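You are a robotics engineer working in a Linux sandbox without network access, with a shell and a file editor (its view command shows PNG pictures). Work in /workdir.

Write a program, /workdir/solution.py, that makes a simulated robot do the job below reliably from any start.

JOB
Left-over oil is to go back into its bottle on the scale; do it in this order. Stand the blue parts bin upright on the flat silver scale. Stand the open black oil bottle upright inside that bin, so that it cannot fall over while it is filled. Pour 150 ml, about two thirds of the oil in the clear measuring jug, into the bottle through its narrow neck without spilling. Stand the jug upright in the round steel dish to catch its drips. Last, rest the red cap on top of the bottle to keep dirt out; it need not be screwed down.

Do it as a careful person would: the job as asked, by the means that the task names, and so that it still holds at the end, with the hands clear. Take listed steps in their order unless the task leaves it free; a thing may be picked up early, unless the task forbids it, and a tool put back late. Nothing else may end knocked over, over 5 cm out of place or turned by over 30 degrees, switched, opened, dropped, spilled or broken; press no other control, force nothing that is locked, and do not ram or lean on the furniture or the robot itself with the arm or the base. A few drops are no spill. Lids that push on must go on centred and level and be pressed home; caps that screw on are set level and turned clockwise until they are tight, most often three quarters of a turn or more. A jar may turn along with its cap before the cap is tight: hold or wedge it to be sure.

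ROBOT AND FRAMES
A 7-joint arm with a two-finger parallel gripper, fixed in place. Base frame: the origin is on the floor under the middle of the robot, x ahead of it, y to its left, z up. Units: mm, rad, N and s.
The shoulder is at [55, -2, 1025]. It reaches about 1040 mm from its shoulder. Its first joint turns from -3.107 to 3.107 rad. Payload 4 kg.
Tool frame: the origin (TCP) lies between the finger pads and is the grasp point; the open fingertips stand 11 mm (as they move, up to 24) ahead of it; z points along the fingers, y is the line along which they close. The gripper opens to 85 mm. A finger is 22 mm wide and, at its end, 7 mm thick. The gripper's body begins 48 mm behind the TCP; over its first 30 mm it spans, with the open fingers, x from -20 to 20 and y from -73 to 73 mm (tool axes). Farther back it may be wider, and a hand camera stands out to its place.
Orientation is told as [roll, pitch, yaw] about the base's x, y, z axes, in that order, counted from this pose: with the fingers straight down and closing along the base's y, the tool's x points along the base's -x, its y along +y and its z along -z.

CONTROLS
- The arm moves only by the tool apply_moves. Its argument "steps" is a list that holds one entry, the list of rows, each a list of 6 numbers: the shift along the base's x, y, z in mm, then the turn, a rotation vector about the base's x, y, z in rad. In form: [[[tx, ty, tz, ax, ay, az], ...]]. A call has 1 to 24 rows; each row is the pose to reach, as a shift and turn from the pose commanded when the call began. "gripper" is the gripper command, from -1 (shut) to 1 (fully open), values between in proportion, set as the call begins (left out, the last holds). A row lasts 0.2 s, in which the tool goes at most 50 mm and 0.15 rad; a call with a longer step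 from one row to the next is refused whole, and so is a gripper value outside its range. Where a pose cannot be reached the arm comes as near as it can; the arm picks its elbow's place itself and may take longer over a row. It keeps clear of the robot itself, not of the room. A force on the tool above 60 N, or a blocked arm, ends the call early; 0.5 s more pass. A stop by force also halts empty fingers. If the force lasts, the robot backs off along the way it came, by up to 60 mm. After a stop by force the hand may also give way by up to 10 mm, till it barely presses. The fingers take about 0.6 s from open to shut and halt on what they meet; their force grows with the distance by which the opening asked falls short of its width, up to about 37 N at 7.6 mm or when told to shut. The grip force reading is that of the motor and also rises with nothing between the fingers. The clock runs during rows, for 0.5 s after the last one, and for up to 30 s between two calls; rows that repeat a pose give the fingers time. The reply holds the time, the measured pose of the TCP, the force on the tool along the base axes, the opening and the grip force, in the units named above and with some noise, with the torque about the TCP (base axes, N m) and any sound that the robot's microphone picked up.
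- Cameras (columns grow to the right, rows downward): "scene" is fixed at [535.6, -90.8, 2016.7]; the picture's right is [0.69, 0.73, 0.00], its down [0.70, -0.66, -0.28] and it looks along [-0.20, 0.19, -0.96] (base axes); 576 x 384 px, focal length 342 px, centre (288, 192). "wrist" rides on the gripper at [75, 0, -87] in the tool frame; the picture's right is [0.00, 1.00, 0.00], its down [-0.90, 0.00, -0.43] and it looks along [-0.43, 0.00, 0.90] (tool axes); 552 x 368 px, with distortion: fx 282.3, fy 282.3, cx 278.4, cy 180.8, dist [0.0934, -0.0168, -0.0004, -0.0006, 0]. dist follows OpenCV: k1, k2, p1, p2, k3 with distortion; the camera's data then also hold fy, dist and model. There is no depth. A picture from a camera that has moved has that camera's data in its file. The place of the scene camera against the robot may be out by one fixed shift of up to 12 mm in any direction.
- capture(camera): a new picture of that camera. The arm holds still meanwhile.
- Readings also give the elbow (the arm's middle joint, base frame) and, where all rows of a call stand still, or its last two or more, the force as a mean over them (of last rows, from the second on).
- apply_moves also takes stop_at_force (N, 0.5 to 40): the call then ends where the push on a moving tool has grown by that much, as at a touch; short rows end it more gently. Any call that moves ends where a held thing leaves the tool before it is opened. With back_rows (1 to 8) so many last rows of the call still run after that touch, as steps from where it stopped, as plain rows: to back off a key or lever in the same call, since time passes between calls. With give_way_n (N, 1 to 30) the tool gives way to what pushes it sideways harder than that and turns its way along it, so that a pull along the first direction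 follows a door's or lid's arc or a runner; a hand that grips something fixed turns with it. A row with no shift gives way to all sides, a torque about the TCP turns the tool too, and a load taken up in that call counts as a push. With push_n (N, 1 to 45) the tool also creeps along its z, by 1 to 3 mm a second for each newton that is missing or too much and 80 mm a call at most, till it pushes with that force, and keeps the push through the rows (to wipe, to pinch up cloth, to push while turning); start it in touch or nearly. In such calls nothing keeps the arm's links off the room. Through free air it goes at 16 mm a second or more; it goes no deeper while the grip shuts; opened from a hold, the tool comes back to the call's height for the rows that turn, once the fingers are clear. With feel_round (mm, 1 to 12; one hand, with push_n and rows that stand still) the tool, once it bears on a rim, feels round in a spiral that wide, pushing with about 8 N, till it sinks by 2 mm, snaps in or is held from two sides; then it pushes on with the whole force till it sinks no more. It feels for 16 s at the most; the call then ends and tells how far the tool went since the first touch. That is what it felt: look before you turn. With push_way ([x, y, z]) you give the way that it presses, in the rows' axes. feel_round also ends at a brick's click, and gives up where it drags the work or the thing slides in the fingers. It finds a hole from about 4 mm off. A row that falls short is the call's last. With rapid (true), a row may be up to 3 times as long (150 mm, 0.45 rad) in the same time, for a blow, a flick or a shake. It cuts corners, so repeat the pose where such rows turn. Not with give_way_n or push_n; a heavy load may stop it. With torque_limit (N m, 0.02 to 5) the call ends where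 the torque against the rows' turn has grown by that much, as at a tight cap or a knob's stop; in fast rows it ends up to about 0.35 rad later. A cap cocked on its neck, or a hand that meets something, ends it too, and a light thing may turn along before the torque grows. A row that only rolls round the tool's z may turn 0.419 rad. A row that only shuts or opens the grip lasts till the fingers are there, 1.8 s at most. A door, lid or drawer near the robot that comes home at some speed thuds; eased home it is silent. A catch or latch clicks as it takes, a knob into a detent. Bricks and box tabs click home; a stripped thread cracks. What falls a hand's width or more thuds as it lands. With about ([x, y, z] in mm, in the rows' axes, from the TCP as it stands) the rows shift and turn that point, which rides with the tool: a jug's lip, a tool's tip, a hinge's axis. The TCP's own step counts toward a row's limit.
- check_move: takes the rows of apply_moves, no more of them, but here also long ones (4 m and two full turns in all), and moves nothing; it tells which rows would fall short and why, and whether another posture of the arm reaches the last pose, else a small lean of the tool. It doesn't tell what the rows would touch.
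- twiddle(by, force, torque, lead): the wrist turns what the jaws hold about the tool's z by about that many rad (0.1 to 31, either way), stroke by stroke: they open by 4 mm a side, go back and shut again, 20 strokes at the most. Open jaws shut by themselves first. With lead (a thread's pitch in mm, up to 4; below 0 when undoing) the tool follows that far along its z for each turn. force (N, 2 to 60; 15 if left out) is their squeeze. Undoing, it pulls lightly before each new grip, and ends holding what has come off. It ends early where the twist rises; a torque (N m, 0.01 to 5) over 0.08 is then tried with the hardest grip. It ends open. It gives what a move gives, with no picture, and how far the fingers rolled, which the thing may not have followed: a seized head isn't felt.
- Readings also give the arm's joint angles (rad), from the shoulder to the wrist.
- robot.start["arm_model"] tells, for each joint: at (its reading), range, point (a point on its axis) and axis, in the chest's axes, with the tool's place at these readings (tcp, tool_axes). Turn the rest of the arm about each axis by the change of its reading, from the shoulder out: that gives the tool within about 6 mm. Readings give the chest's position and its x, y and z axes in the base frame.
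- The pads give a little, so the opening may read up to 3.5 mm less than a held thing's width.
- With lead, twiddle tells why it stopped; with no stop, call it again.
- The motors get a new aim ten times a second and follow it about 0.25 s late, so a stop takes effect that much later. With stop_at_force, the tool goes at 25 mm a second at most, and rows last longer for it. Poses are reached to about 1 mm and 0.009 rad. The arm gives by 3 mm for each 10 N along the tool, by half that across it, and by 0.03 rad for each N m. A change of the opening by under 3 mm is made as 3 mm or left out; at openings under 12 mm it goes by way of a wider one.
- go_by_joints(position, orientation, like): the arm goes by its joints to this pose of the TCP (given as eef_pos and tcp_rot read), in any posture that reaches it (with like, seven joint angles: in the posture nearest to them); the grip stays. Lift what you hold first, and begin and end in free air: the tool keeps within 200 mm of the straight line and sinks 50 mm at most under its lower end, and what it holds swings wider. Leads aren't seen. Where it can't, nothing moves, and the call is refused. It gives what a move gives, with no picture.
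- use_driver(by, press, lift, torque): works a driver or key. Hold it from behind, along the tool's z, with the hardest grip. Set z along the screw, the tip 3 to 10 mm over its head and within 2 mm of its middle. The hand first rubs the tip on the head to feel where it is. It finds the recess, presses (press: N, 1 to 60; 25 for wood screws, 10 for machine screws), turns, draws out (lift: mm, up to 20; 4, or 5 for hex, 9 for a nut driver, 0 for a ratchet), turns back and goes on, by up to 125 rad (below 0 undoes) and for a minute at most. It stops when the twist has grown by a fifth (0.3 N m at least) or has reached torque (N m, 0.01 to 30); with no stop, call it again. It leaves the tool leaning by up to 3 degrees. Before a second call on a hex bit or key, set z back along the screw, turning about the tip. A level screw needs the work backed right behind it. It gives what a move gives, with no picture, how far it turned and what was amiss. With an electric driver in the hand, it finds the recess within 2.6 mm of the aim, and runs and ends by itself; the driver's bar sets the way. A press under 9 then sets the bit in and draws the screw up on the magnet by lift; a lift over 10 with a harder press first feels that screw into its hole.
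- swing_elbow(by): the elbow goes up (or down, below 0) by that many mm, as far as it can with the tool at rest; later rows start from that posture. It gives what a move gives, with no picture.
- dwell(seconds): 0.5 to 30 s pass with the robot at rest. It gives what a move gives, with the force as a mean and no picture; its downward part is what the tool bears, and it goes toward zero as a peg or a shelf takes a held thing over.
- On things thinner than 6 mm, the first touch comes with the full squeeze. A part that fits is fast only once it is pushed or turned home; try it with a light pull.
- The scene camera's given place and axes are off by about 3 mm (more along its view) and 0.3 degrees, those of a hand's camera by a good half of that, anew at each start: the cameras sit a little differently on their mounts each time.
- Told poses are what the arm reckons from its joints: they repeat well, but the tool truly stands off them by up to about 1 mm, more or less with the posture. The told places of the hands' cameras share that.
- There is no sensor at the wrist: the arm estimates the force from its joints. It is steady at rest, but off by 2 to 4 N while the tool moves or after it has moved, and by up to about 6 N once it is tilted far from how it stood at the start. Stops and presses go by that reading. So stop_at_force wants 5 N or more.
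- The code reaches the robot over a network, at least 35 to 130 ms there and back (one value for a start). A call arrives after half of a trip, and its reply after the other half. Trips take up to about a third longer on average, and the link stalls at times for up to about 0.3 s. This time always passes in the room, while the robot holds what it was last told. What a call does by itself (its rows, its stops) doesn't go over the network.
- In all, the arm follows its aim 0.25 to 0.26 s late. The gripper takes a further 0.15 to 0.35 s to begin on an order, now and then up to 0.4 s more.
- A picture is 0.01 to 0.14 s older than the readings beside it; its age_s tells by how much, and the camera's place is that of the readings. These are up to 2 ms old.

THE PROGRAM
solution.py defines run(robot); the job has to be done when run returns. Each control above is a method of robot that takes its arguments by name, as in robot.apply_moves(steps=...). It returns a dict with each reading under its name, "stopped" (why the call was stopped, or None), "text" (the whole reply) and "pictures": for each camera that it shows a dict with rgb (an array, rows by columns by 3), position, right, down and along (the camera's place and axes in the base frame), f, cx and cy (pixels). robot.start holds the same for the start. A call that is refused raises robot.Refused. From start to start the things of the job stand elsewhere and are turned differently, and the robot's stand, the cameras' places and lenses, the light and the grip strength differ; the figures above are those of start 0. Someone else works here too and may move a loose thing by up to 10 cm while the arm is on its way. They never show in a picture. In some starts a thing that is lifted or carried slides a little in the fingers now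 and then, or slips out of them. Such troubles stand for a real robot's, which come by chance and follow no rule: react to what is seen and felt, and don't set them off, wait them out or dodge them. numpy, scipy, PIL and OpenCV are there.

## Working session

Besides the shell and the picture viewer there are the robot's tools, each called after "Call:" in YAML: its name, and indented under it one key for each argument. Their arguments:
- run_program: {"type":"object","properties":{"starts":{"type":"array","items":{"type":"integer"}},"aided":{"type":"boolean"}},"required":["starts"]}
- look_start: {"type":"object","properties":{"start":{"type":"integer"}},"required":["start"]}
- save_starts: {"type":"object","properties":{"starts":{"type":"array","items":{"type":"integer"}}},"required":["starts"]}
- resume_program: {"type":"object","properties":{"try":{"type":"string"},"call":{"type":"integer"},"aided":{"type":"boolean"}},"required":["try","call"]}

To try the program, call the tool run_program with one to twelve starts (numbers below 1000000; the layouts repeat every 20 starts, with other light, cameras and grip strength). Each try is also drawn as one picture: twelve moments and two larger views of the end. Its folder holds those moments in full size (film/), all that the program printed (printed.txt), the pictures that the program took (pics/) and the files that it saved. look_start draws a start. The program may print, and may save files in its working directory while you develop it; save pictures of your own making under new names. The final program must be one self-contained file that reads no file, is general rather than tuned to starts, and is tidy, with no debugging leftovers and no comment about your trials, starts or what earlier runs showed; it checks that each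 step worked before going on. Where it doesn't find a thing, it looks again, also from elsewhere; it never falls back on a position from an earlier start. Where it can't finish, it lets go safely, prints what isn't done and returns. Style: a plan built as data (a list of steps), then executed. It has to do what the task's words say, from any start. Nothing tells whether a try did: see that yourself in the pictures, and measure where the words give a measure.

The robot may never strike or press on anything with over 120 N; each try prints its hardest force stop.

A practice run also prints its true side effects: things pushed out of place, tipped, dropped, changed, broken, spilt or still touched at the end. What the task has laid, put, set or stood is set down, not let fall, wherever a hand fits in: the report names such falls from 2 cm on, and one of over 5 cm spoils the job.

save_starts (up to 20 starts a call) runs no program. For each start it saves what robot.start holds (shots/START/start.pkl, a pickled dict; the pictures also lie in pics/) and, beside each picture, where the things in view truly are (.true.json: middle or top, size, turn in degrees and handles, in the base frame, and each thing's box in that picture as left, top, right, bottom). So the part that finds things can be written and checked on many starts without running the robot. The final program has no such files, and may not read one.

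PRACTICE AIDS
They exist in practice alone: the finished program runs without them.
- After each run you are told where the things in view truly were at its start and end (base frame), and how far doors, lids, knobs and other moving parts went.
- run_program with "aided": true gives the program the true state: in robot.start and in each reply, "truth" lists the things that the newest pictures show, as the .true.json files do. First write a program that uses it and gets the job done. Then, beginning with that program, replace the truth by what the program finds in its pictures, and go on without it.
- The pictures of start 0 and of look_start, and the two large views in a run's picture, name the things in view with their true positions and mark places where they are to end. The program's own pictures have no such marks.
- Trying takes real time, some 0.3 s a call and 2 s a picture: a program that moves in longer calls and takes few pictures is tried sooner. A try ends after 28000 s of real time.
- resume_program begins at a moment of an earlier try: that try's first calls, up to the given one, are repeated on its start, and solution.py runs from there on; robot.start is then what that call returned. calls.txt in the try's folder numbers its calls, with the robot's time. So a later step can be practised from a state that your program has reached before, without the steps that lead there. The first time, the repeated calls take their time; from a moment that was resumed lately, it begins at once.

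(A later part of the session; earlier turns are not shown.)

```bash
cd /workdir/src; ls; cat build.sh; wc -l *.py | tail -40; cat a_core.py b_things.py
```

```text
a_core.py
b_things.py
both.sh
build.sh
c_aided.py
c_hand.py
c_ocr.py
c_vision.py
c_vision2.py
d_job.py
ev_ocr.py
ev_scene.py
ev_wrist.py
fake.py
final_v1.py.txt
logs.sh
ocrdata.py
old
old24
setsigns.py
sub.py
tune.py
tune_ocr.py
vh.py
x1.py
x10.py
x11.py
x12.py
x13.py
x14.py
x15.py
x16.py
x17.py
x18.py
x19.py
x2.py
x20.py
x21.py
x3.py
x4.py
x5.py
x6.py
x7.py
x8.py
x9.py
z_dev.py
z_fault.py
z_rec.py
#!/bin/sh
# build.sh [dev]
cd /workdir/src; cat a_core.py b_things.py c_vision.py c_vision2.py c_ocr.py d_job.py > /workdir/solution.py
[ "$1" = dev ] && cat z_dev.py >> /workdir/solution.py
python3 -c "import ast;ast.parse(open('/workdir/solution.py').read())"; wc -l /workdir/solution.py
    53 c_hand.py
    63 c_ocr.py
   210 c_vision.py
   175 c_vision2.py
   550 d_job.py
    12 ev_ocr.py
    18 ev_scene.py
    17 ev_wrist.py
    48 fake.py
    18 ocrdata.py
     4 setsigns.py
     8 sub.py
    49 tune.py
    24 tune_ocr.py
    27 vh.py
    11 x1.py
    11 x10.py
     6 x11.py
    13 x12.py
    10 x13.py
     8 x14.py
    22 x15.py
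    13 x16.py
     9 x17.py
    11 x18.py
    17 x19.py
    10 x2.py
    33 x20.py
    36 x21.py
     5 x3.py
    11 x4.py
    13 x5.py
    12 x6.py
    11 x7.py
    13 x8.py
    12 x9.py
    62 z_dev.py
    25 z_fault.py
    17 z_rec.py
  2175 total
"""Puts left-over oil back into its bottle on the scale. Units: mm, rad, g, s; base frame unless told otherwise."""
import itertools
import math
from dataclasses import dataclass
from typing import Callable, NamedTuple

import cv2
import numpy as np
from scipy import ndimage
from scipy.spatial.transform import Rotation

X, Y, Z = np.eye(3)
TOOL_DOWN = np.diag([-1.0, 1.0, -1.0])
CAMERA_AT = np.array([75.0, 0.0, -87.0])
CAMERA_AXES = np.array([[0.0, 1.0, 0.0], [-0.902, 0.0, -0.432], [-0.432, 0.0, 0.902]])   # right, down, along
MAST = np.array([-60.0, 170.0])
BENCH = 860.0
FREE_AIR = BENCH + 335


class Trouble(Exception):
    """Something did not go as planned."""


# ---------------------------------------------------------------- poses

def unit(v):
    return np.asarray(v, float) / np.linalg.norm(v, axis=-1, keepdims=True)


def turn(axis, angle):
    return Rotation.from_rotvec(np.asarray(axis, float) * angle).as_matrix()


def pose(at=(0, 0, 0), axes=np.eye(3)):
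    T = np.eye(4)
    T[:3, :3], T[:3, 3] = axes, at
    return T


def standing(x, y, z, yaw=0.0):
    return pose((x, y, z), turn(Z, yaw))


def shifted(T, by):
    return pose(T[:3, 3] + by, T[:3, :3])


def at_height(T, z):
    return shifted(T, Z * (z - T[2, 3]))


def turned_about(point, axes):
    return pose(point - axes @ point, axes)


def placed(T, points):
    return np.asarray(points, float) @ T[:3, :3].T + T[:3, 3]


def inverse(T):
    return pose(-T[:3, :3].T @ T[:3, 3], T[:3, :3].T)


def yaw_of(T):
    return math.atan2(T[1, 0], T[0, 0])


def righted(T):
    return standing(*T[:3, 3], yaw_of(T))


def all_round(count):
    return np.arange(count) * 2 * math.pi / count


def difference(A, B):
    """Shift and rotation vector that lead from pose A to pose B."""
    return B[:3, 3] - A[:3, 3], Rotation.from_matrix(B[:3, :3] @ A[:3, :3].T).as_rotvec()


def apart(A, B):
    """Distance and angle between two poses."""
    return np.linalg.norm(difference(A, B), axis=1)


def between(A, B, shares):
    """Poses at the given shares of the straight way from A to B."""
    shift, spin = difference(A, B)
    poses = np.tile(A, (len(shares), 1, 1))
    poses[:, :3, 3] += np.outer(shares, shift)
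    poses[:, :3, :3] = Rotation.from_rotvec(np.outer(shares, spin)).as_matrix() @ A[:3, :3]
    return poses


def resample(route, step, step_angle):
    """Poses along a route, no more than the given steps apart."""
    poses = [route[0]]
    for A, B in zip(route, route[1:]):
        count = max(1, math.ceil(max(apart(A, B) / (step, step_angle))))
        poses.extend(between(A, B, np.arange(1, count + 1) / count))
    return np.array(poses)


def tool_axes(heading, lean=0.0):
    """Fingers down, the camera on the side `heading`, the fingers leaning towards that side by `lean`."""
    return turn(Z, heading + math.pi) @ turn(Y, lean) @ TOOL_DOWN


# ---------------------------------------------------------------- the arm

class Kinematics:
    """The arm's geometry, used to choose grips and postures that keep a whole move in reach."""

    def __init__(self, start):
        model = start["arm_model"]
        origin, axes = np.array(start["chest position"]), np.array(start["chest axes"]).T
        self.zero = np.array(model["at"])
        self.low, self.high = np.array(model["range"]).T
        self.points = np.array(model["point"]) @ axes.T + origin
        self.axes = unit(np.array(model["axis"]) @ axes.T)
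        self.tool = pose(axes @ model["tcp"] + origin,
                         Rotation.from_matrix(axes @ np.array(model["tool_axes"]).T).as_matrix())
        self.skew = [np.cross(np.eye(3), a) for a in self.axes]
        self.shoulder = np.append(self.points[0, :2], self.points[1, 2])
        self.hand = np.linalg.norm(self.tool[:3, 3] - self.points[5])
        self.refused = []     # postures to which the robot found no way from where it is

    def forward(self, q):
        """Tool place, tool axes, joint places and joint axes for many postures at once."""
        R, t = np.tile(np.eye(3), (len(q), 1, 1)), np.zeros((len(q), 3))
        points, axes = [], []
        for j, K in enumerate(self.skew):
            points.append(R @ self.points[j] + t)
            axes.append(R @ self.axes[j])
            angle = (q[:, j] - self.zero[j])[:, None, None]
            R = R @ (np.eye(3) + np.sin(angle) * K + (1 - np.cos(angle)) * (K @ K))
            t = points[-1] - R @ self.points[j]
        return R @ self.tool[:3, 3] + t, R @ self.tool[:3, :3], np.stack(points, 1), np.stack(axes, 1)

    def track(self, q, goals, rounds):
        """Least joint motion towards the goals, as the arm itself moves; gives postures and their cost."""
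        for left in range(rounds, -1, -1):
            at, R, points, axes = self.forward(q)
            error = np.hstack([(goals[:, :3, 3] - at) / 300,
                               Rotation.from_matrix(goals[:, :3, :3] @ R.transpose(0, 2, 1)).as_rotvec()])
            J = np.concatenate([np.cross(axes, at[:, None] - points) / 300, axes], 2)
            mobility = J.transpose(0, 2, 1) @ J
            if left:
                step = (J @ np.linalg.solve(mobility + 1e-3 * np.eye(6), error[..., None]))[..., 0]
                step /= np.maximum(1, np.abs(step).max(1, keepdims=True) / 0.4)
                q = np.clip(q + step, self.low, self.high)
        singular = np.maximum(0, 1 - np.sqrt(np.abs(np.linalg.eigvalsh(mobility)[:, 0])) / 0.16)
        miss = np.maximum(0, np.linalg.norm(error, axis=1) - 0.004)
        return q, self.strain(q, points, at) + 12 * singular ** 2 + 1000 * miss

    def strain(self, q, points, at):
        """Cost of coming near joint limits, the upper arm, the things on the bench, or the mast."""
        margin = np.minimum(q - self.low, self.high - q)
        cost = 6 * (np.maximum(0, np.array([.4, .4, .4, .35, .4, .3, .4]) - margin) ** 2).sum(1) / 0.16
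        upper_arm = np.linspace(points[:, 1], points[:, 3], 3)
        cost += 6 * (np.maximum(0, 290 - np.linalg.norm(upper_arm - at, axis=2).min(0)) / 50) ** 2
        cost += 3 * (np.maximum(0, BENCH + 400 - points[:, 3, 2]) / 100) ** 2
        return cost + self.near_mast(points, at) + 0.05 * q[:, 2] ** 2

    @staticmethod
    def near_mast(points, at):
        corners = [points[:, 1], points[:, 3], points[:, 5], at]
        links = np.vstack([np.linspace(a, b, 5)[1:] for a, b in zip(corners, corners[1:])])
        return 6 * (np.maximum(0, 165 - np.linalg.norm(links[1:, :, :2] - MAST, axis=2).min(0)) / 45) ** 2

    def wrist(self, T):
        """The wrist's centre as seen from the shoulder."""
        return T[:3, 3] - self.hand * T[:3, 2] - self.shoulder

    def outward(self, T):
        return unit(self.wrist(T) * (1, 1, 0))

    def leaned_out(self, T, angle):
        """Pose T, turned about the TCP so that the fingers point further away from the robot."""
        return pose(T[:3, 3], turn(np.cross(self.outward(T), Z), angle) @ T[:3, :3])

    def seeds(self, T):
        side = math.atan2(*self.wrist(T)[1::-1])
        return [[side + 0.7 * swing, 0.45, swing, 1.4, 0.0, 1.2, roll]
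                for swing in (-1.3, -0.65, 0.0, 0.65, 1.3) for roll in (-1.6, 1.6)]

    def drawn_in(self, T, reach):
        """Pose T, shifted on its level towards the robot till the wrist is within `reach` of the shoulder."""
        wrist = self.wrist(T)
        out, most = np.linalg.norm(wrist[:2]), math.sqrt(max(reach ** 2 - wrist[2] ** 2, 150 ** 2))
        return shifted(T, -wrist * (1, 1, 0) * max(0, 1 - most / out))

    def perch(self, T):
        """A pose like T in free air over the things, well within reach and not pointing back at the robot."""
        T = self.leaned_out(T, max(0, -T[:3, 2] @ self.outward(T)))
        return self.drawn_in(at_height(T, max(T[2, 3], FREE_AIR)), 690)

    def swing(self, joints, q):
        """Cost of going by the joints to each posture: for the way's length, its dip, and passing the mast."""
        way = joints + np.linspace(0, 1, 11)[1:-1, None, None] * (q - joints)
        at, R, points, _ = self.forward(way.reshape(-1, 7))
        lowest = np.min([at, at + R @ CAMERA_AT - 20, points[:, 5] - 40], 0)[:, 2].reshape(9, -1).min(0)
        cost = 0.3 * np.abs(q - joints).max(1) + np.clip((FREE_AIR - 30 - lowest) / 8, 0, 4)
        cost += np.minimum(self.near_mast(points, at).reshape(9, -1).max(0), 15)
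        return cost + sum(20 * (np.abs(q - posture).max(1) < 0.8) for posture in self.refused)

    def rate(self, routes, joints, any_posture):
        """Cost of each route and the posture to begin it in: the present one, unless any will do."""
        paths = [resample(route, 50, 0.15) for route in routes]
        owners = [(i, seed) for i, path in enumerate(paths) for seed in [joints] + self.seeds(path[0]) * any_posture]
        which, q = np.array([i for i, _ in owners]), np.array([seed for _, seed in owners], float)
        first, worst = self.track(q, np.array([path[0] for path in paths])[which], 25)
        worst *= any_posture
        q, total, longest = first, np.zeros(len(q)), max(map(len, paths))
        for k in range(1, longest):
            moved, cost = self.track(q, np.array([path[min(k, len(path) - 1)] for path in paths])[which], 3)
            cost += 10 * np.maximum(0, np.abs(moved - q).max(1) - 0.35)
            q, worst, total = moved, np.maximum(worst, cost), total + cost
        cost = worst + 0.2 * total / longest + any_posture * self.swing(joints, first)
        best = [min(np.flatnonzero(which == i), key=cost.__getitem__) for i in range(len(routes))]
        return cost[best], first[best]


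class Arm:
    """The robot's controls in terms of tool poses."""

    def __init__(self, robot):
        self.robot = robot
        self.model = Kinematics(robot.start)
        self.note(robot.start)

    def note(self, reply):
        self.pose = pose(reply["eef_pos"], Rotation.from_euler("xyz", reply["tcp_rot"]).as_matrix() @ TOOL_DOWN)
        self.joints, self.width = np.array(reply["joint angles"]), reply["width"]
        return reply

    def play(self, poses, **options):
        """Runs through poses, one a row; gives the reason if the arm stopped early."""
        for part in np.array_split(np.array(poses), math.ceil(len(poses) / 24)):
            rows = [np.concatenate(difference(self.pose, T)).tolist() for T in part]
            reply = self.note(self.robot.apply_moves(steps=[rows], **options))
            if reply["stopped"]:
                return reply["stopped"]
            if max(apart(self.pose, part[-1]) / (8, 0.06)) > 1:
                raise Trouble("the arm fell short of a pose")
        return None

    def follow(self, poses, **options):
        stopped = self.play(poses, **options)
        if stopped:
            raise Trouble(f"the arm stopped: {stopped}")

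    def move(self, *route, speed=160.0, rate=0.5, **options):
        """Moves along a route (mm/s, rad/s), easing in and out of each leg."""
        for goal in resample([self.pose, *route], 4.5 * speed, 4.5 * rate)[1:]:
            if max(apart(self.pose, goal) / (0.5, 0.004)) > 1:
                count = min(24, math.ceil(max(apart(self.pose, goal) / (speed, rate)) / 0.2 + 1))
                share = np.arange(1, count + 1) / count
                self.follow(between(self.pose, goal, share - 0.05 * np.sin(2 * math.pi * share)), **options)

    def jump(self, T, posture):
        """Goes by the joints to a pose in free air, in the given posture; tells whether there was a way."""
        angles = Rotation.from_matrix(T[:3, :3] @ TOOL_DOWN).as_euler("xyz")
        try:
            reply = self.robot.go_by_joints(position=T[:3, 3].tolist(), orientation=angles.tolist(),
                                            like=posture.tolist())
        except self.robot.Refused:
            self.model.refused.append(posture)
            return False
        self.model.refused.clear()
        if self.note(reply)["stopped"]:
            raise Trouble(f"the arm stopped: {reply['stopped']}")
        return True

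    def grip(self, width):
        self.note(self.robot.apply_moves(steps=[[[0.0] * 6] * 5], gripper=float(np.clip(width / 42.5 - 1, -1, 1))))

    def touch_down(self, depth):
        """Sinks slowly by at most `depth` and tells whether something was met."""
        count = min(24, math.ceil(depth / 2.4))
        way = between(self.pose, shifted(self.pose, -Z * depth), np.arange(1, count + 1) / count)
        return bool(self.play(way, stop_at_force=6.0))

    def wait(self, seconds):
        self.note(self.robot.dwell(seconds=seconds))

    def capture(self, camera):
        return self.robot.capture(camera=camera)["pictures"][camera]


# ---------------------------------------------------------------- the things

# A thing's frame lies in the middle of its foot. The scale's display faces -y, and so does the bin's low front;
# the bottle's long side runs along x; the jug's handle points along +x.
DISPLAY = np.array([1.0, -86.0, 18.0])
MOUTH = np.array([0.0, 0.0, 223.0])
LIP = np.array([-72.0, 0.0, 145.0])
BAR = np.array([93.5, 0.0, 66.0])

# Upright blocks with rounded corners: middle along x, foot, top, half length, half width, corner radius.
SOLIDS = {
    "bin": [(0, 0, 125, 75, 118, 5)],
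    "scale": [(0, 0, 21, 85, 110, 12)],
    "bottle": [(0, 0, 185, 59, 29, 18), (0, 185, 223, 20, 20, 20)],
    "jug": [(0, 0, 145, 60, 60, 60), (14, 30, 145, 87, 12, 5)],
    "dish": [(0, 0, 42, 75, 75, 75)],
    "cap": [(0, 0, 22, 20, 20, 20)],
    "robot": [(0, -300, 130, 70, 70, 70)],
}


def rounded(half_x, half_y, radius, z, count, x=0.0):
    """Evenly spaced points, anticlockwise, on a level rectangle with rounded corners."""
    angle = (np.arange(65) + 0.5) * math.pi / 32
    c, s = np.cos(angle), np.sin(angle)
    line = np.stack([x + np.sign(c) * (half_x - radius) + radius * c,
                     np.sign(s) * (half_y - radius) + radius * s, np.full(65, float(z))], 1)
    return spaced(line, count)


def steps_along(line):
    return np.linalg.norm(np.diff(line, axis=0), axis=1)


def spaced(line, count, steps=None):
    """Evenly spaced points along a polyline, whose steps may be measured in another way."""
    run = np.append(0, np.cumsum(steps_along(line) if steps is None else steps))
    return np.stack([np.interp((np.arange(count) + 0.5) * run[-1] / count, run, c) for c in line.T], 1)


def top_of(name, T):
    return placed(T, Z * SOLIDS[name][-1][2])


def skin(name):
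    """Points on a thing's sides, as balls of no radius."""
    points = np.vstack([rounded(half_x, half_y, radius, z, max(8, (half_x + half_y) // 6), x)
                        for x, foot, top, half_x, half_y, radius in SOLIDS[name] for z in np.linspace(foot, top, 4)])
    return np.pad(points, ((0, 0), (0, 1)))


def hand_balls(opening):
    """Balls (x, y, z, radius) in the tool frame that enclose the hand and its camera."""
    fingers = [(0, side * y, z, radius) for side in (-1, 1)
               for y, z, radius in ((opening / 2 + 4, 8, 13), (opening / 2 + 14, -26, 20), (42, -65, 30))]
    return np.array(fingers + [(0, 0, -z, 46) for z in range(100, 320, 50)] + [(75, 0, -108, 36)], float)


def moved_balls(T, balls):
    return np.hstack([placed(T, balls[:, :3]), balls[:, 3:]])


def gap(points, things):
    """Distance of each point from the nearest of the things, which are given as name: pose."""
    least = np.full(points.shape[:-1], 1e3)
    for name, T in things.items():
        local = placed(inverse(T), points)
        for x, foot, top, half_x, half_y, radius in SOLIDS[name]:
            out = np.abs(local[..., :2] - (x, 0)) - (half_x - radius, half_y - radius)
            level = np.linalg.norm(np.maximum(out, 0), axis=-1) - radius
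            upright = np.maximum(foot - local[..., 2], local[..., 2] - top)
            least = np.minimum(least, np.hypot(np.maximum(level, 0), np.maximum(upright, 0)))
    return least


def crowding(route, balls, things):
    """Cost of how near balls that ride with the tool come to the things along a route."""
    poses = resample(route, 25, 0.12)
    points = np.einsum("pij,bj->pbi", poses[:, :3, :3], balls[:, :3]) + poses[:, None, :3, 3]
    room = (gap(points, things) - balls[:, 3]).min()
    return 12 * (max(0, 30 - room) / 30) ** 2 + 100 * (room < 3)


@dataclass(frozen=True)
class Handling:
    """How a thing is taken and where it is to go."""
    grips: list           # (tool pose in the thing's frame, cost)
    standoffs: tuple      # distances from the grip at which the hand pauses to look
    opening: float        # of the fingers on their way in and out
    squeeze: float        # opening asked while it is held
    thickness: tuple      # least and most opening that a good hold reads
    target: str           # the thing it is to stand on or in
    rests: list           # (its pose in the target's frame, cost)
    leeway: float         # how far it may stand from that place
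    sag: float = 0.0      # how far it tips forward in the fingers once it is lifted
    snug: bool = False    # whether it goes home only where it is centred exactly

    def loaded(self, grip):
        """The tool's pose in the thing's frame once the fingers bear its weight."""
        return turned_about(grip[:3, 3], turn(Y, self.sag)) @ grip


def grip_on(point, heading, lean):
    """The tool pose that has a point between the pads, near their ends."""
    axes = tool_axes(heading, lean)
    return pose(point - 9 * axes[:, 2], axes)


HANDLING = {
    "bin": Handling(
        grips=[(pose((73 * wall, 10, 96), tool_axes(way * math.pi / 2, lean)), 2 * abs(lean))
               for wall in (1, -1) for way in (1, -1) for lean in (0, 0.35, -0.35)],
        standoffs=(120,), opening=40, squeeze=0, thickness=(1.2, 7), target="scale",
        rests=[(standing(x, 30, 18, way * math.pi / 2), abs(x) / 4) for way in (1, -1) for x in (0, -10, 10)],
        leeway=22),
    "bottle": Handling(
        grips=[(grip_on(Z * (212 + 5 * math.sin(lean)), heading, lean), 3 * lean + abs(math.sin(heading)))
               for heading in all_round(8) for lean in (0, 0.3, 0.6, 0.9)],
        standoffs=(90,), opening=80, squeeze=0, thickness=(29, 43), target="bin",
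        rests=[(standing(0, 0, 4, way * math.pi / 2), 0) for way in (1, -1)],
        leeway=40),
    "jug": Handling(
        grips=[(grip_on(BAR, side * math.pi / 2, lean), 8 * (lean - 1.05))
               for side in (1, -1) for lean in (1.05, 1.22)],
        standoffs=(190, 75), opening=26, squeeze=0, thickness=(6.5, 14), target="dish",
        rests=[(standing(0, 0, 14, yaw), 0) for yaw in all_round(18)],
        leeway=16, sag=0.04),
    "cap": Handling(
        grips=[(pose((0, 0, 26), tool_axes(heading, lean)), 4 * lean) for heading in all_round(8) for lean in (0, 0.3)],
        standoffs=(190, 70), opening=72, squeeze=34, thickness=(35, 44), target="bottle",
        rests=[(standing(0, 0, 207.6, yaw), 0) for yaw in all_round(8)],
        leeway=7, snug=True),
}
BENEATH = {"bin": ("scale",), "bottle": ("bin", "scale"), "jug": ("dish",), "cap": ("bottle", "bin", "scale")}
LIFT, HOVER = 40, 45
UPRIGHT = math.cos(math.radians(4.5))

# Where a snug thing is tried, nearest first: a honeycomb of shifts 1.4 mm apart.
HONEYCOMB = sorted((1.4 * np.array([a + b / 2, b * 0.866, 0]) for a in range(-3, 4) for b in range(-3, 4)),
                   key=np.linalg.norm)[:31]


# ---------------------------------------------------------------- pouring

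OIL_DENSITY = 0.91
OIL_TO_POUR, OIL_MARGIN = 150 * OIL_DENSITY, 7
AFTERFLOW = 6.5     # oil that comes when a tilt is merely repeated
DRY_TILT, FIRST_TILT = math.radians(55), math.radians(69)
SLIDE_LIMIT = 20

# Oil (g) that the jug still holds when it is tilted by so many degrees.
TILTS, OIL_HELD = np.radians([56, 60, 64, 68, 72, 76, 80, 84, 88]), np.array([345, 268, 202, 147, 101, 63, 33, 14, 4])


def pouring_pose(mouth, yaw, tilt):
    """The jug tilted with its lip just over the mouth; nearer upright it is drawn up and back to stay clear."""
    away = max(0.0, 1 - tilt / DRY_TILT)
    axes = turn(Z, yaw) @ turn(Y, -tilt)
    lip = mouth + turn(Z, yaw) @ (6 + 40 * away, 0, 14 + 171 * away ** 1.3)
    return pose(lip - axes @ LIP, axes)


def jug_over(mouth, yaw, height):
    """The jug upright, with its foot at some height over the mouth."""
    return standing(*(mouth + Z * height), yaw) @ pose(-25 * X)


def tilt_that_leaves(oil):
    return np.interp(oil, OIL_HELD[::-1], TILTS[::-1])


def next_portion(stock, poured):
    """A tilt at which no oil comes yet, the tilt to go on to, and the oil that this should pour.

    The first portion is a cautious one. It shows how much oil there is, so that the next can make up the rest."""
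    lack = OIL_TO_POUR - poured
    if stock is None:
        return DRY_TILT, FIRST_TILT, lack - 0.6 * OIL_TO_POUR
    left = stock - poured
    return tilt_that_leaves(left) - 0.06, tilt_that_leaves(left - 1.12 * lack + AFTERFLOW), lack
```

```bash
cd /workdir/src; cat d_job.py
```

```text
# ---------------------------------------------------------------- the job

@dataclass
class Option:
    """One way to make a move: its cost so far, the tool's route, and what it stands for."""
    cost: float
    route: list
    choice: object = None


def drawn_back(T, distance):
    return T @ pose(-Z * distance)


def level_distance(A, B):
    return np.linalg.norm(A[:2, 3] - B[:2, 3])


class Job:
    def __init__(self, robot):
        self.arm = Arm(robot)
        self.things = {}                     # name: pose, as it last stood
        self.homes = {}                      # name: pose, as it last stood free on the bench
        self.held = self.grip = None         # the thing in the hand, and the tool's pose in its frame
        self.slid = 0.0                      # how far that thing has slid since it was taken
        self.way_out = []                    # leads the empty hand away from the thing it is at
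        self.vain = []                       # places from which the wrist camera has just looked in vain
        self.doubts = {}                     # name: pose at which a glance did not show that thing plainly
        self.weights = {}                    # name: what the scale showed once that thing was on it
        self.poured, self.stock = 0.0, None  # oil that has reached the scale, and all that the jug held
        self.unweighed = None                # (tilt or None if broken off, oil due) of a portion not yet weighed

    # ---- choosing moves

    def others(self, *but):
        things = {name: T for name, T in self.things.items() if name not in (*but, self.held)}
        return dict(things, robot=pose(self.arm.model.shoulder))

    def carried(self):
        return self.arm.pose @ inverse(self.grip)

    @staticmethod
    def load(name, grip):
        """The hand with a thing in it, as balls in the tool frame."""
        return np.vstack([hand_balls(HANDLING[name].thickness[1]), moved_balls(inverse(grip), skin(name))])

    def cheapest(self, options, what, any_posture=False, least=40.0):
        """The cheapest option in reach, and the posture to begin it in."""
        options = sorted((o for o in options if o.cost < 100), key=lambda o: o.cost)
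        best = posture = None
        for first in range(0, len(options), 64):
            batch = options[first:first + 64]
            if batch[0].cost + 1 > least:
                break
            strain, postures = self.arm.model.rate([o.route for o in batch], self.arm.joints, any_posture)
            costs = strain + [o.cost for o in batch]
            if costs.min() < least:
                best, least, posture = batch[costs.argmin()], costs.min(), postures[costs.argmin()]
        if best is None:
            raise Trouble(f"found no way to {what}")
        return best, posture

    def choose(self, options, what):
        """The best option. An empty hand also goes to where its route begins, in the posture that suits it."""
        if self.held:
            return self.cheapest(options, what)[0]
        self.back_out()
        for _ in range(6):
            best, posture = self.cheapest(options, what, any_posture=True)
            if self.arm.jump(best.route[0], posture):
                return best
        raise Trouble(f"the arm found no way to {what}")

    def back_out(self):
        """Draws the empty hand back from the thing it is at, and raises it into free air."""
        way, self.way_out = self.way_out, []
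        self.arm.move(*way, speed=90)
        here = self.arm.pose
        if here[2, 3] > FREE_AIR - 10:
            return
        model, options = self.arm.model, []
        for inward in (-80, 0, 80, 160):
            for lean in (0, 0.3, 0.6):
                raised = at_height(model.leaned_out(here, lean), FREE_AIR)
                route = [here, shifted(raised, -inward * model.outward(here))]
                crowded = crowding(between(*route, [0.3, 1]), hand_balls(self.arm.width), self.others())
                options.append(Option(abs(inward) / 80 + 2 * lean + min(crowded, 25), route))
        self.arm.move(self.cheapest(options, "raise the hand")[0].route[1])

    # ---- looking

    def scene_picture(self):
        return Picture(self.arm.capture("scene"), arm_blocks(self.arm.model, self.arm.joints))

    def wrist_picture(self):
        hiding = finger_blocks(self.arm.pose, self.arm.width)
        if self.held:
            hiding.append(placed(self.carried(), skin(self.held)[:, :3]))
        return Picture(self.arm.capture("wrist"), hiding)

    def viewpoints(self, point, heights):
        """Tool poses from which the wrist camera has a clear view of a point, each with its cost."""
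        if self.held:
            free_side = np.sign(self.grip[1, 2])
            aims = [(free_side * aside, down) for aside in (0.15, 0.4, 0.65) for down in (-0.35, -0.15, 0.05, 0.25)]
            holds = [(turn(Z, yaw) @ turn(Y, pitch) @ self.grip[:3, :3], abs(pitch))
                     for yaw in all_round(24) for pitch in (-0.6, -0.3, 0, 0.3, 0.6)]
        else:
            aims = [(0, -0.1)]
            holds = [(tool_axes(heading, lean), 0) for heading in all_round(12) for lean in (0.35, 0.6, 0.85)]
        for (axes, cost), aim, height in itertools.product(holds, aims, heights):
            ray = axes @ unit(np.append(aim, 1) @ CAMERA_AXES)
            if -ray[2] > 0.62:
                distance = (point[2] - BENCH - height) / ray[2]
                T = pose(point - distance * ray - axes @ CAMERA_AT, axes)
                blocking = dict(self.others(), **({self.held: T @ inverse(self.grip)} if self.held else {}))
                if gap(point - np.outer(np.arange(60, distance - 40, 20), ray), blocking).min() > 18:
                    yield T, cost + distance / 40 + 15 * (1 + ray[2]) - 8

    def view(self, point, what, heights=(390, 440), dislike=lambda T: 0):
        """Brings the wrist camera to where it sees a point; gives the way back."""
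        here, options = self.arm.pose, []
        balls = self.load(self.held, self.grip) if self.held else hand_balls(85)
        for T, cost in self.viewpoints(point, heights):
            if placed(T, balls[:, :3])[:, 2].min() < BENCH + 50:
                continue
            cost += dislike(T) + sum(max(0, 10 - np.linalg.norm(placed(T, CAMERA_AT) - eye) / 15) for eye in self.vain)
            if self.held:
                over = at_height(T, max(T[2, 3], here[2, 3]))
                options.append(Option(cost + apart(here, T)[1], [here, at_height(here, over[2, 3]), over, T]))
            else:
                options.append(Option(cost, [self.arm.model.perch(T), T]))
        options = sorted(options, key=lambda o: o.cost)[:900]
        for option in options:
            option.cost += crowding(option.route[bool(self.held):], balls, self.others())
        route = self.choose(options, f"look at {what}").route
        if not self.held and self.arm.width < 80:
            self.arm.grip(85)
        self.arm.move(*route[1:])
        return route[-2::-1]

    def note_look(self, useful):
        self.vain = [] if useful else [*self.vain[-2:], placed(self.arm.pose, CAMERA_AT)]
        return useful

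    def levels(self, name):
        """The heights at which a thing may stand, the one it is thought to be at first."""
        levels = [self.things[name][2, 3]] if name in self.things else []
        levels.append(BENCH)
        if name in HANDLING and HANDLING[name].target in self.things:
            levels.append((self.things[HANDLING[name].target] @ HANDLING[name].rests[0][0])[2, 3])
        return [z for i, z in enumerate(levels) if all(abs(z - other) > 6 for other in levels[:i])]

    def surveyed(self, picture, name, level):
        """The places at which a scene picture shows a thing."""
        fits = sightings(picture, name, at_height(pose(self.arm.model.shoulder), level)[:3, 3], 950, 7)
        return [fit.pose for fit in fits if fit.match > LOOKS[name].sure]

    def survey(self, _=None):
        """Learns where all the things stand."""
        picture = self.scene_picture()
        for name in LOOKS:
            for T in self.surveyed(picture, name, BENCH)[:1]:
                self.things[name] = T
        for name in LOOKS:
            if name not in self.things:
                self.inspect(name)
        self.homes = dict(self.things)

    def knows_all(self, _):
        return set(self.things) == set(LOOKS)

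    def shows_elsewhere(self, picture, name):
        """Whether a picture shows a thing well away from its place, which is then corrected."""
        T = self.things[name]
        best = best_fit(picture, name, T)
        if level_distance(best.pose, T) < 25 or best.match < LOOKS[name].sure:
            return False
        if best.match < locate(picture, name, T, 20).match + 0.1:
            return False
        self.things[name] = best.pose
        return True

    def keep_track(self):
        """Follows the things that stand free on the bench with the scene camera; gives those that were moved."""
        picture = self.scene_picture()
        stacked = [name for name in HANDLING if name != self.held and self.covers(name)]
        hidden = {self.held, *stacked}.union(*(BENEATH[name] for name in stacked))
        return [name for name in LOOKS if name not in hidden and self.shows_elsewhere(picture, name)]

    def check_unmoved(self, name):
        if name in self.keep_track():
            raise Trouble(f"the {name} is no longer where it was")

    def covers(self, name):
        """Whether a thing stands on or in its target, be it only in part."""
        target = HANDLING[name].target
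        outline = placed(at_height(self.things[name], self.things[target][2, 3]), skin(name)[:, :3])
        return gap(outline, {target: self.things[target]}).min() < 2

    def likely_places(self, name):
        """Where a thing was last, then wherever else the cameras show it as the hand roams over the bench."""
        levels = self.levels(name)
        if name in self.things:
            yield from [self.things[name]] * 3
        middle = np.mean([T[:2, 3] for T in self.things.values()] or [(500, 0)], 0)
        for swing, reach in ((0, 450), (0.7, 450), (-0.7, 450), (0, 700), (0.6, 700), (-0.6, 700)):
            lookout = turn(Z, math.atan2(middle[1], middle[0]) + swing) @ (reach, 0, BENCH)
            try:
                self.view(lookout, "the bench", (480,))
            except Trouble:
                continue
            scene, wrist = self.scene_picture(), self.wrist_picture()
            for level in levels:
                fits = sightings(wrist, name, lookout + Z * (level - BENCH), 450, 5)
                yield from [fit.pose for fit in fits if fit.match > LOOKS[name].sure][:1]
                yield from self.surveyed(scene, name, level)[:1]

    def look_down(self, name, near, dislike=lambda T: 0):
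        """The pose of a thing at or near a given one, as seen from above; None if it is not there."""
        self.things[name] = near
        self.view(top_of(name, near), f"the {name}", dislike=dislike)
        fit = best_stance(self.wrist_picture(), name, righted(near), self.levels(name))
        if not self.note_look(fit.match > LOOKS[name].sure):
            return None
        return fit.pose if level_distance(near, fit.pose) < 40 else self.look_down(name, fit.pose, dislike)

    def inspect(self, name):
        """Finds a thing's pose with the wrist camera."""
        last = dict(self.things)
        for near in self.likely_places(name):
            found = self.look_down(name, near)
            self.things = dict(last)
            if found is not None:
                self.things[name] = found
                return
        raise Trouble(f"did not find the {name}")

    def pinpoint(self, name):
        """Finds a thing's pose from two sides, so that the camera's slight offset on its mount drops out."""
        self.inspect(name)
        first, side = self.things[name], self.arm.pose[:3, 1]
        looks = (self.look_down(name, first, lambda T: 10 * max(0, 0.4 + T[:3, 1] @ side)) for _ in range(3))
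        second = next((T for T in looks if T is not None), first)
        if level_distance(first, second) > 15:
            raise Trouble(f"the {name} did not stay in its place")
        a, b, u, v = (complex(*p[:2]) for p in (first[:3, 3], second[:3, 3], side, self.arm.pose[:3, 1]))
        middle = (a * v - b * u) / (v - u) if abs(v - u) > 1 else (a + b) / 2
        self.things[name] = pose((middle.real, middle.imag, first[2, 3]), first[:3, :3])

    def check_place(self, name):
        """Makes sure at a glance that a thing is still in its place. A doubt that proved idle is not raised again."""
        picture, T = self.wrist_picture(), self.things[name]
        if self.shows_elsewhere(picture, name):
            raise Trouble(f"the {name} has been moved")
        there = locate(picture, name, T, 12)
        if there.match < 0.6 * LOOKS[name].sure or level_distance(there.pose, T) > 15:
            doubted, self.doubts[name] = self.doubts.get(name), T
            if doubted is None or level_distance(doubted, T) > 6:
                raise Trouble(f"the {name} does not seem to be where it was")

    # ---- picking and placing

    def carry(self, name, grip, start, goal, rim):
        """The best way to bring a held thing from the tool pose `start` over a rim of some height to a goal."""
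        balls, here, ways = self.load(name, grip), start @ inverse(grip), []
        lowest = max(here[2, 3], rim + HOVER)
        for height in sorted({lowest, max(lowest, BENCH + 190), max(lowest, BENCH + 285)}):
            route = [self.arm.model.drawn_in(at_height(here, height) @ grip, 718), at_height(goal, height) @ grip,
                     at_height(goal, rim + HOVER) @ grip]
            crowded = crowding(route, balls, self.others(name))
            cost = crowded + (height - lowest) / 100 + 0.3 * apart(here, goal)[1]
            ways.append(Option(cost, [start, *route, goal @ grip]))
            if not crowded:
                break
        best = min(ways, key=lambda o: o.cost)
        best.cost += crowding(best.route[-2:], balls, self.others(name, *BENEATH[name]))
        return best

    def carries(self, name, grip, start):
        """Ways to carry a held thing to its place."""
        how, options = HANDLING[name], []
        target = self.things[how.target]
        for rest, cost in how.rests:
            way = self.carry(name, grip, start, target @ rest, top_of(how.target, target)[2])
            options.append(Option(way.cost + cost, way.route, rest))
        return options

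    def returns(self, name, grip, start):
        """The way to carry a held thing back to where it stood on the bench."""
        return [self.carry(name, grip, start, self.homes[name], BENCH + 20)]

    def pours(self, name, grip, start):
        """Ways to carry the jug from the tool pose `start` to the bottle and tilt it there."""
        mouth, balls, options = placed(self.things["bottle"], MOUTH), self.load(name, grip), []
        for yaw in all_round(24):
            poses = [pouring_pose(mouth, yaw, tilt) @ grip for tilt in np.radians([0, 20, 40, 55, 70, 84])]
            route = [start, at_height(start, max(start[2, 3], poses[0][2, 3])), poses[0],
                     jug_over(mouth, yaw, HOVER) @ grip, *poses]
            cost = crowding(route[1:], balls, self.others(name, "bottle")) + apart(start, poses[0])[1]
            options.append(Option(cost, route, yaw))
        return options

    def approach(self, name, onward):
        """Brings the open fingers round a thing, in a grip that suits the moves that `onward` offers."""
        how, start, options = HANDLING[name], self.things[name], []
        for grip, cost in how.grips:
            T = start @ grip
            hover = drawn_back(T, how.standoffs[0])
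            route = [self.arm.model.perch(hover), hover, T]
            cost += crowding(route, hand_balls(how.opening), self.others(name))
            cost += crowding(route[:2], hand_balls(how.opening), {name: start})
            if cost < 100:
                options += [Option(cost + o.cost, route + o.route, grip)
                            for o in onward(name, how.loaded(grip), shifted(T, Z * LIFT))]
        grip = self.choose(options, f"take the {name}").choice
        self.arm.grip(how.opening)
        for standoff in how.standoffs:
            self.arm.move(drawn_back(start @ grip, standoff))
            self.way_out = [drawn_back(start @ grip, how.standoffs[0])]
            self.check_place(name)
        self.arm.move(drawn_back(start @ grip, 45), speed=90)
        self.arm.move(start @ grip, speed=25, stop_at_force=12.0)
        return grip

    def pick(self, name, onward):
        how = HANDLING[name]
        self.pinpoint(name)
        if not self.covers(name):
            self.homes[name] = at_height(righted(self.things[name]), BENCH)
        grip = self.approach(name, onward)
        self.arm.grip(how.squeeze)
        self.held, self.grip, self.slid, self.way_out = name, how.loaded(grip), 0.0, []
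        self.check_grip()
        self.arm.move(shifted(self.arm.pose, Z * LIFT), speed=40)
        self.check_grip()

    def holding(self):
        least, most = HANDLING[self.held].thickness
        return least < self.arm.width < most

    def check_grip(self):
        if not self.holding():
            raise Trouble(f"the fingers do not hold the {self.held}")

    def lower(self, goal, above=HOVER):
        """Lowers the held thing from some height over a pose till it touches; gives how much too high it then is."""
        self.arm.move(shifted(goal @ self.grip, Z * above), speed=25, stop_at_force=12.0)
        touched = self.arm.touch_down(above + 10)
        self.check_grip()
        if not touched:
            raise Trouble(f"the {self.held} met nothing beneath it")
        return self.carried()[2, 3] - goal[2, 3]

    def seat(self, goal):
        """Feels for the place at which a snug thing slips over the rim beneath it, lifting it between the tries."""
        first = height = self.lower(goal)
        for shift in HONEYCOMB[1:]:
            if height < max(12, first - 8):
                return
            self.arm.move(shifted(self.arm.pose, Z * 6), speed=40)
            height = self.lower(shifted(goal, shift), first + 5)
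        raise Trouble(f"the {self.held} did not go home")

    def put(self, name):
        """Carries the held thing to its place, lowers it till it stands, and lets go."""
        how = HANDLING[name]
        self.check_unmoved(how.target)
        best = self.choose(self.carries(name, self.grip, self.arm.pose), f"carry the {name}")
        self.arm.move(*best.route[1:-1], speed=130)
        self.check_grip()
        self.check_unmoved(how.target)
        goal = self.things[how.target] @ best.choice
        (self.seat if how.snug else self.lower)(goal)
        self.release(at_height(self.carried(), goal[2, 3]))

    def release(self, where):
        self.things[self.held] = righted(where)
        self.arm.grip(HANDLING[self.held].opening)
        self.held, self.way_out = None, [drawn_back(self.arm.pose, 70)]

    def let_go(self, _=None):
        """Sets a held thing back on the bench, notes where one has slipped out, and takes the hand clear."""
        name = self.held
        if name and self.holding():
            self.arm.move(shifted(self.arm.pose, Z * 15), speed=40)
            route = self.choose(self.returns(name, self.grip, self.arm.pose), f"put the {name} back").route
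            self.arm.move(*route[1:-1], speed=130)
            self.lower(self.homes[name])
        if name:
            self.release(at_height(self.carried(), BENCH))
        self.back_out()

    def is_clear(self, _):
        return not self.held and self.arm.pose[2, 3] > FREE_AIR - 10

    def transfer(self, name):
        """Brings a thing to its place. One that lies badly on its target is first taken off it again."""
        target = HANDLING[name].target
        if self.held == name:
            way = self.view(top_of(target, self.things[target]), f"the {target}")
            self.check_place(target)
            self.arm.move(*way)
        else:
            if self.covers(name):
                self.pick(name, self.returns)
                self.let_go()
            self.keep_track()
            self.pinpoint(target)
            self.pick(name, self.carries)
        self.put(name)

    def in_place(self, name):
        """Whether a thing stands upright where it belongs."""
        how = HANDLING[name]
        self.inspect(name)
        T, target = self.things[name], self.things[how.target]
        return T[2, 2] > UPRIGHT and any(level_distance(T, goal) < how.leeway and abs(T[2, 3] - goal[2, 3]) < 6
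                                         for goal in (target @ rest for rest, _ in how.rests))

    def on_scale(self, name):
        """Whether a thing is in its place and the scale shows its weight."""
        if not self.in_place(name):
            return False
        self.weights[name] = self.weigh()
        return self.weights[name] > self.weights.get(HANDLING[name].target, 0) + 50

    # ---- pouring

    def weigh(self):
        """Reads the scale, from further places where the display is not plain."""
        for _ in range(4):
            way = self.view(placed(self.things["scale"], DISPLAY), "the display", range(220, 470, 40))
            grams = grams_shown(self.wrist_picture(), self.things["scale"])
            self.note_look(grams is not None)
            self.arm.move(*way)
            if grams is not None:
                return grams
        raise Trouble("could not read the scale")

    def tap_bottle(self, yaw):
        """Touches the mouth lightly with the jug's foot. That tells how far the jug has slid, and wakes the scale."""
        mouth = placed(self.things["bottle"], MOUTH)
        self.arm.move(jug_over(mouth, yaw, HOVER) @ self.grip, speed=90)
        slid = self.lower(jug_over(mouth, yaw, 0))
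        self.grip, self.slid = pose(Z * slid) @ self.grip, self.slid + slid
        self.arm.move(jug_over(mouth, yaw, HOVER) @ self.grip, pouring_pose(mouth, yaw, 0) @ self.grip, speed=90)

    def tilt_jug(self, yaw, tilt, rate):
        mouth, now = placed(self.things["bottle"], MOUTH), math.acos(min(1, self.carried()[2, 2]))
        tilts = np.linspace(now, tilt, math.ceil(abs(tilt - now) / rate / 0.2) + 2)
        self.arm.follow([pouring_pose(mouth, yaw, t) @ self.grip for t in tilts[1:]])

    def bring_jug(self):
        """Holds the jug ready by the mouth and gives the way it faces. An awkward posture calls for a new grip."""
        bearable = 10 if self.held else 40
        if not self.held:
            self.keep_track()
            self.pinpoint("bottle")
            self.pinpoint("dish")
            self.pick("jug", self.pours)
        best, _ = self.cheapest(self.pours("jug", self.grip, self.arm.pose), "pour", least=bearable)
        self.arm.move(*best.route[1:3], speed=130)
        self.tap_bottle(best.choice)
        return best.choice

    def pour_portion(self, yaw):
        """Tilts the jug further than before: briskly till the oil nears the lip, then slowly."""
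        dry, tilt, due = next_portion(self.stock, self.poured)
        self.unweighed = None, 0
        try:
            self.tilt_jug(yaw, dry, 0.28)
            self.tilt_jug(yaw, tilt, 0.025)
            self.arm.wait(6)
            self.unweighed = tilt, due
        finally:
            self.tilt_jug(yaw, 0, 0.3)
        self.tap_bottle(yaw)

    def weigh_oil(self):
        (tilt, due), poured = self.unweighed, self.weigh() - self.weights["bottle"]
        if not 0.3 * due - 8 < poured - self.poured < OIL_TO_POUR + 50:
            raise Trouble("the scale does not show the oil that was poured")
        self.poured, self.unweighed = poured, None
        if tilt:
            self.stock = poured + np.interp(tilt, TILTS, OIL_HELD)

    def pour(self, name):
        """Pours in portions and weighs after each. A jug that has slid far is set down and taken anew."""
        while not self.poured_enough(name):
            if self.stock and self.stock - self.poured < OIL_MARGIN:
                raise Trouble("the jug is empty")
            yaw = self.bring_jug()
            if self.slid < SLIDE_LIMIT and not self.unweighed:
                self.pour_portion(yaw)
            if self.unweighed:
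                self.weigh_oil()
            if self.slid >= SLIDE_LIMIT:
                self.let_go()

    def poured_enough(self, _):
        return self.poured >= OIL_TO_POUR - OIL_MARGIN


# ---------------------------------------------------------------- the plan

class Step(NamedTuple):
    words: str
    thing: str
    do: Callable
    worked: Callable


PLAN = [
    Step("find the things", None, Job.survey, Job.knows_all),
    Step("stand the bin on the scale", "bin", Job.transfer, Job.on_scale),
    Step("stand the bottle in the bin", "bottle", Job.transfer, Job.on_scale),
    Step("pour 150 ml of oil into the bottle", "jug", Job.pour, Job.poured_enough),
    Step("stand the jug in the dish", "jug", Job.transfer, Job.in_place),
    Step("rest the cap on the bottle", "cap", Job.transfer, Job.in_place),
]
WITHDRAW = Step("let go and take the hand clear", None, Job.let_go, Job.is_clear)
ATTEMPTS = 6


def carry_out(job, step, mishaps):
    """Tries a step till its check passes; tells whether it did."""
    for attempt in range(ATTEMPTS):
        try:
            if attempt:
                job.let_go()
            step.do(job, step.thing)
            if step.worked(job, step.thing):
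                return True
            print(f"Could not yet {step.words}: its check failed.")
        except mishaps as mishap:
            print(f"Could not yet {step.words}: {mishap}.")
    return False


def run(robot):
    job, left = Job(robot), list(PLAN)
    mishaps = (Trouble, robot.Refused)
    while left and carry_out(job, left[0], mishaps):
        left.pop(0)
    carry_out(job, WITHDRAW, mishaps)
    print(f"Poured {job.poured / OIL_DENSITY:.0f} ml by the scale.")
    print("Not done: " + "; ".join(step.words for step in left) + "." if left else "All steps are done.")
```

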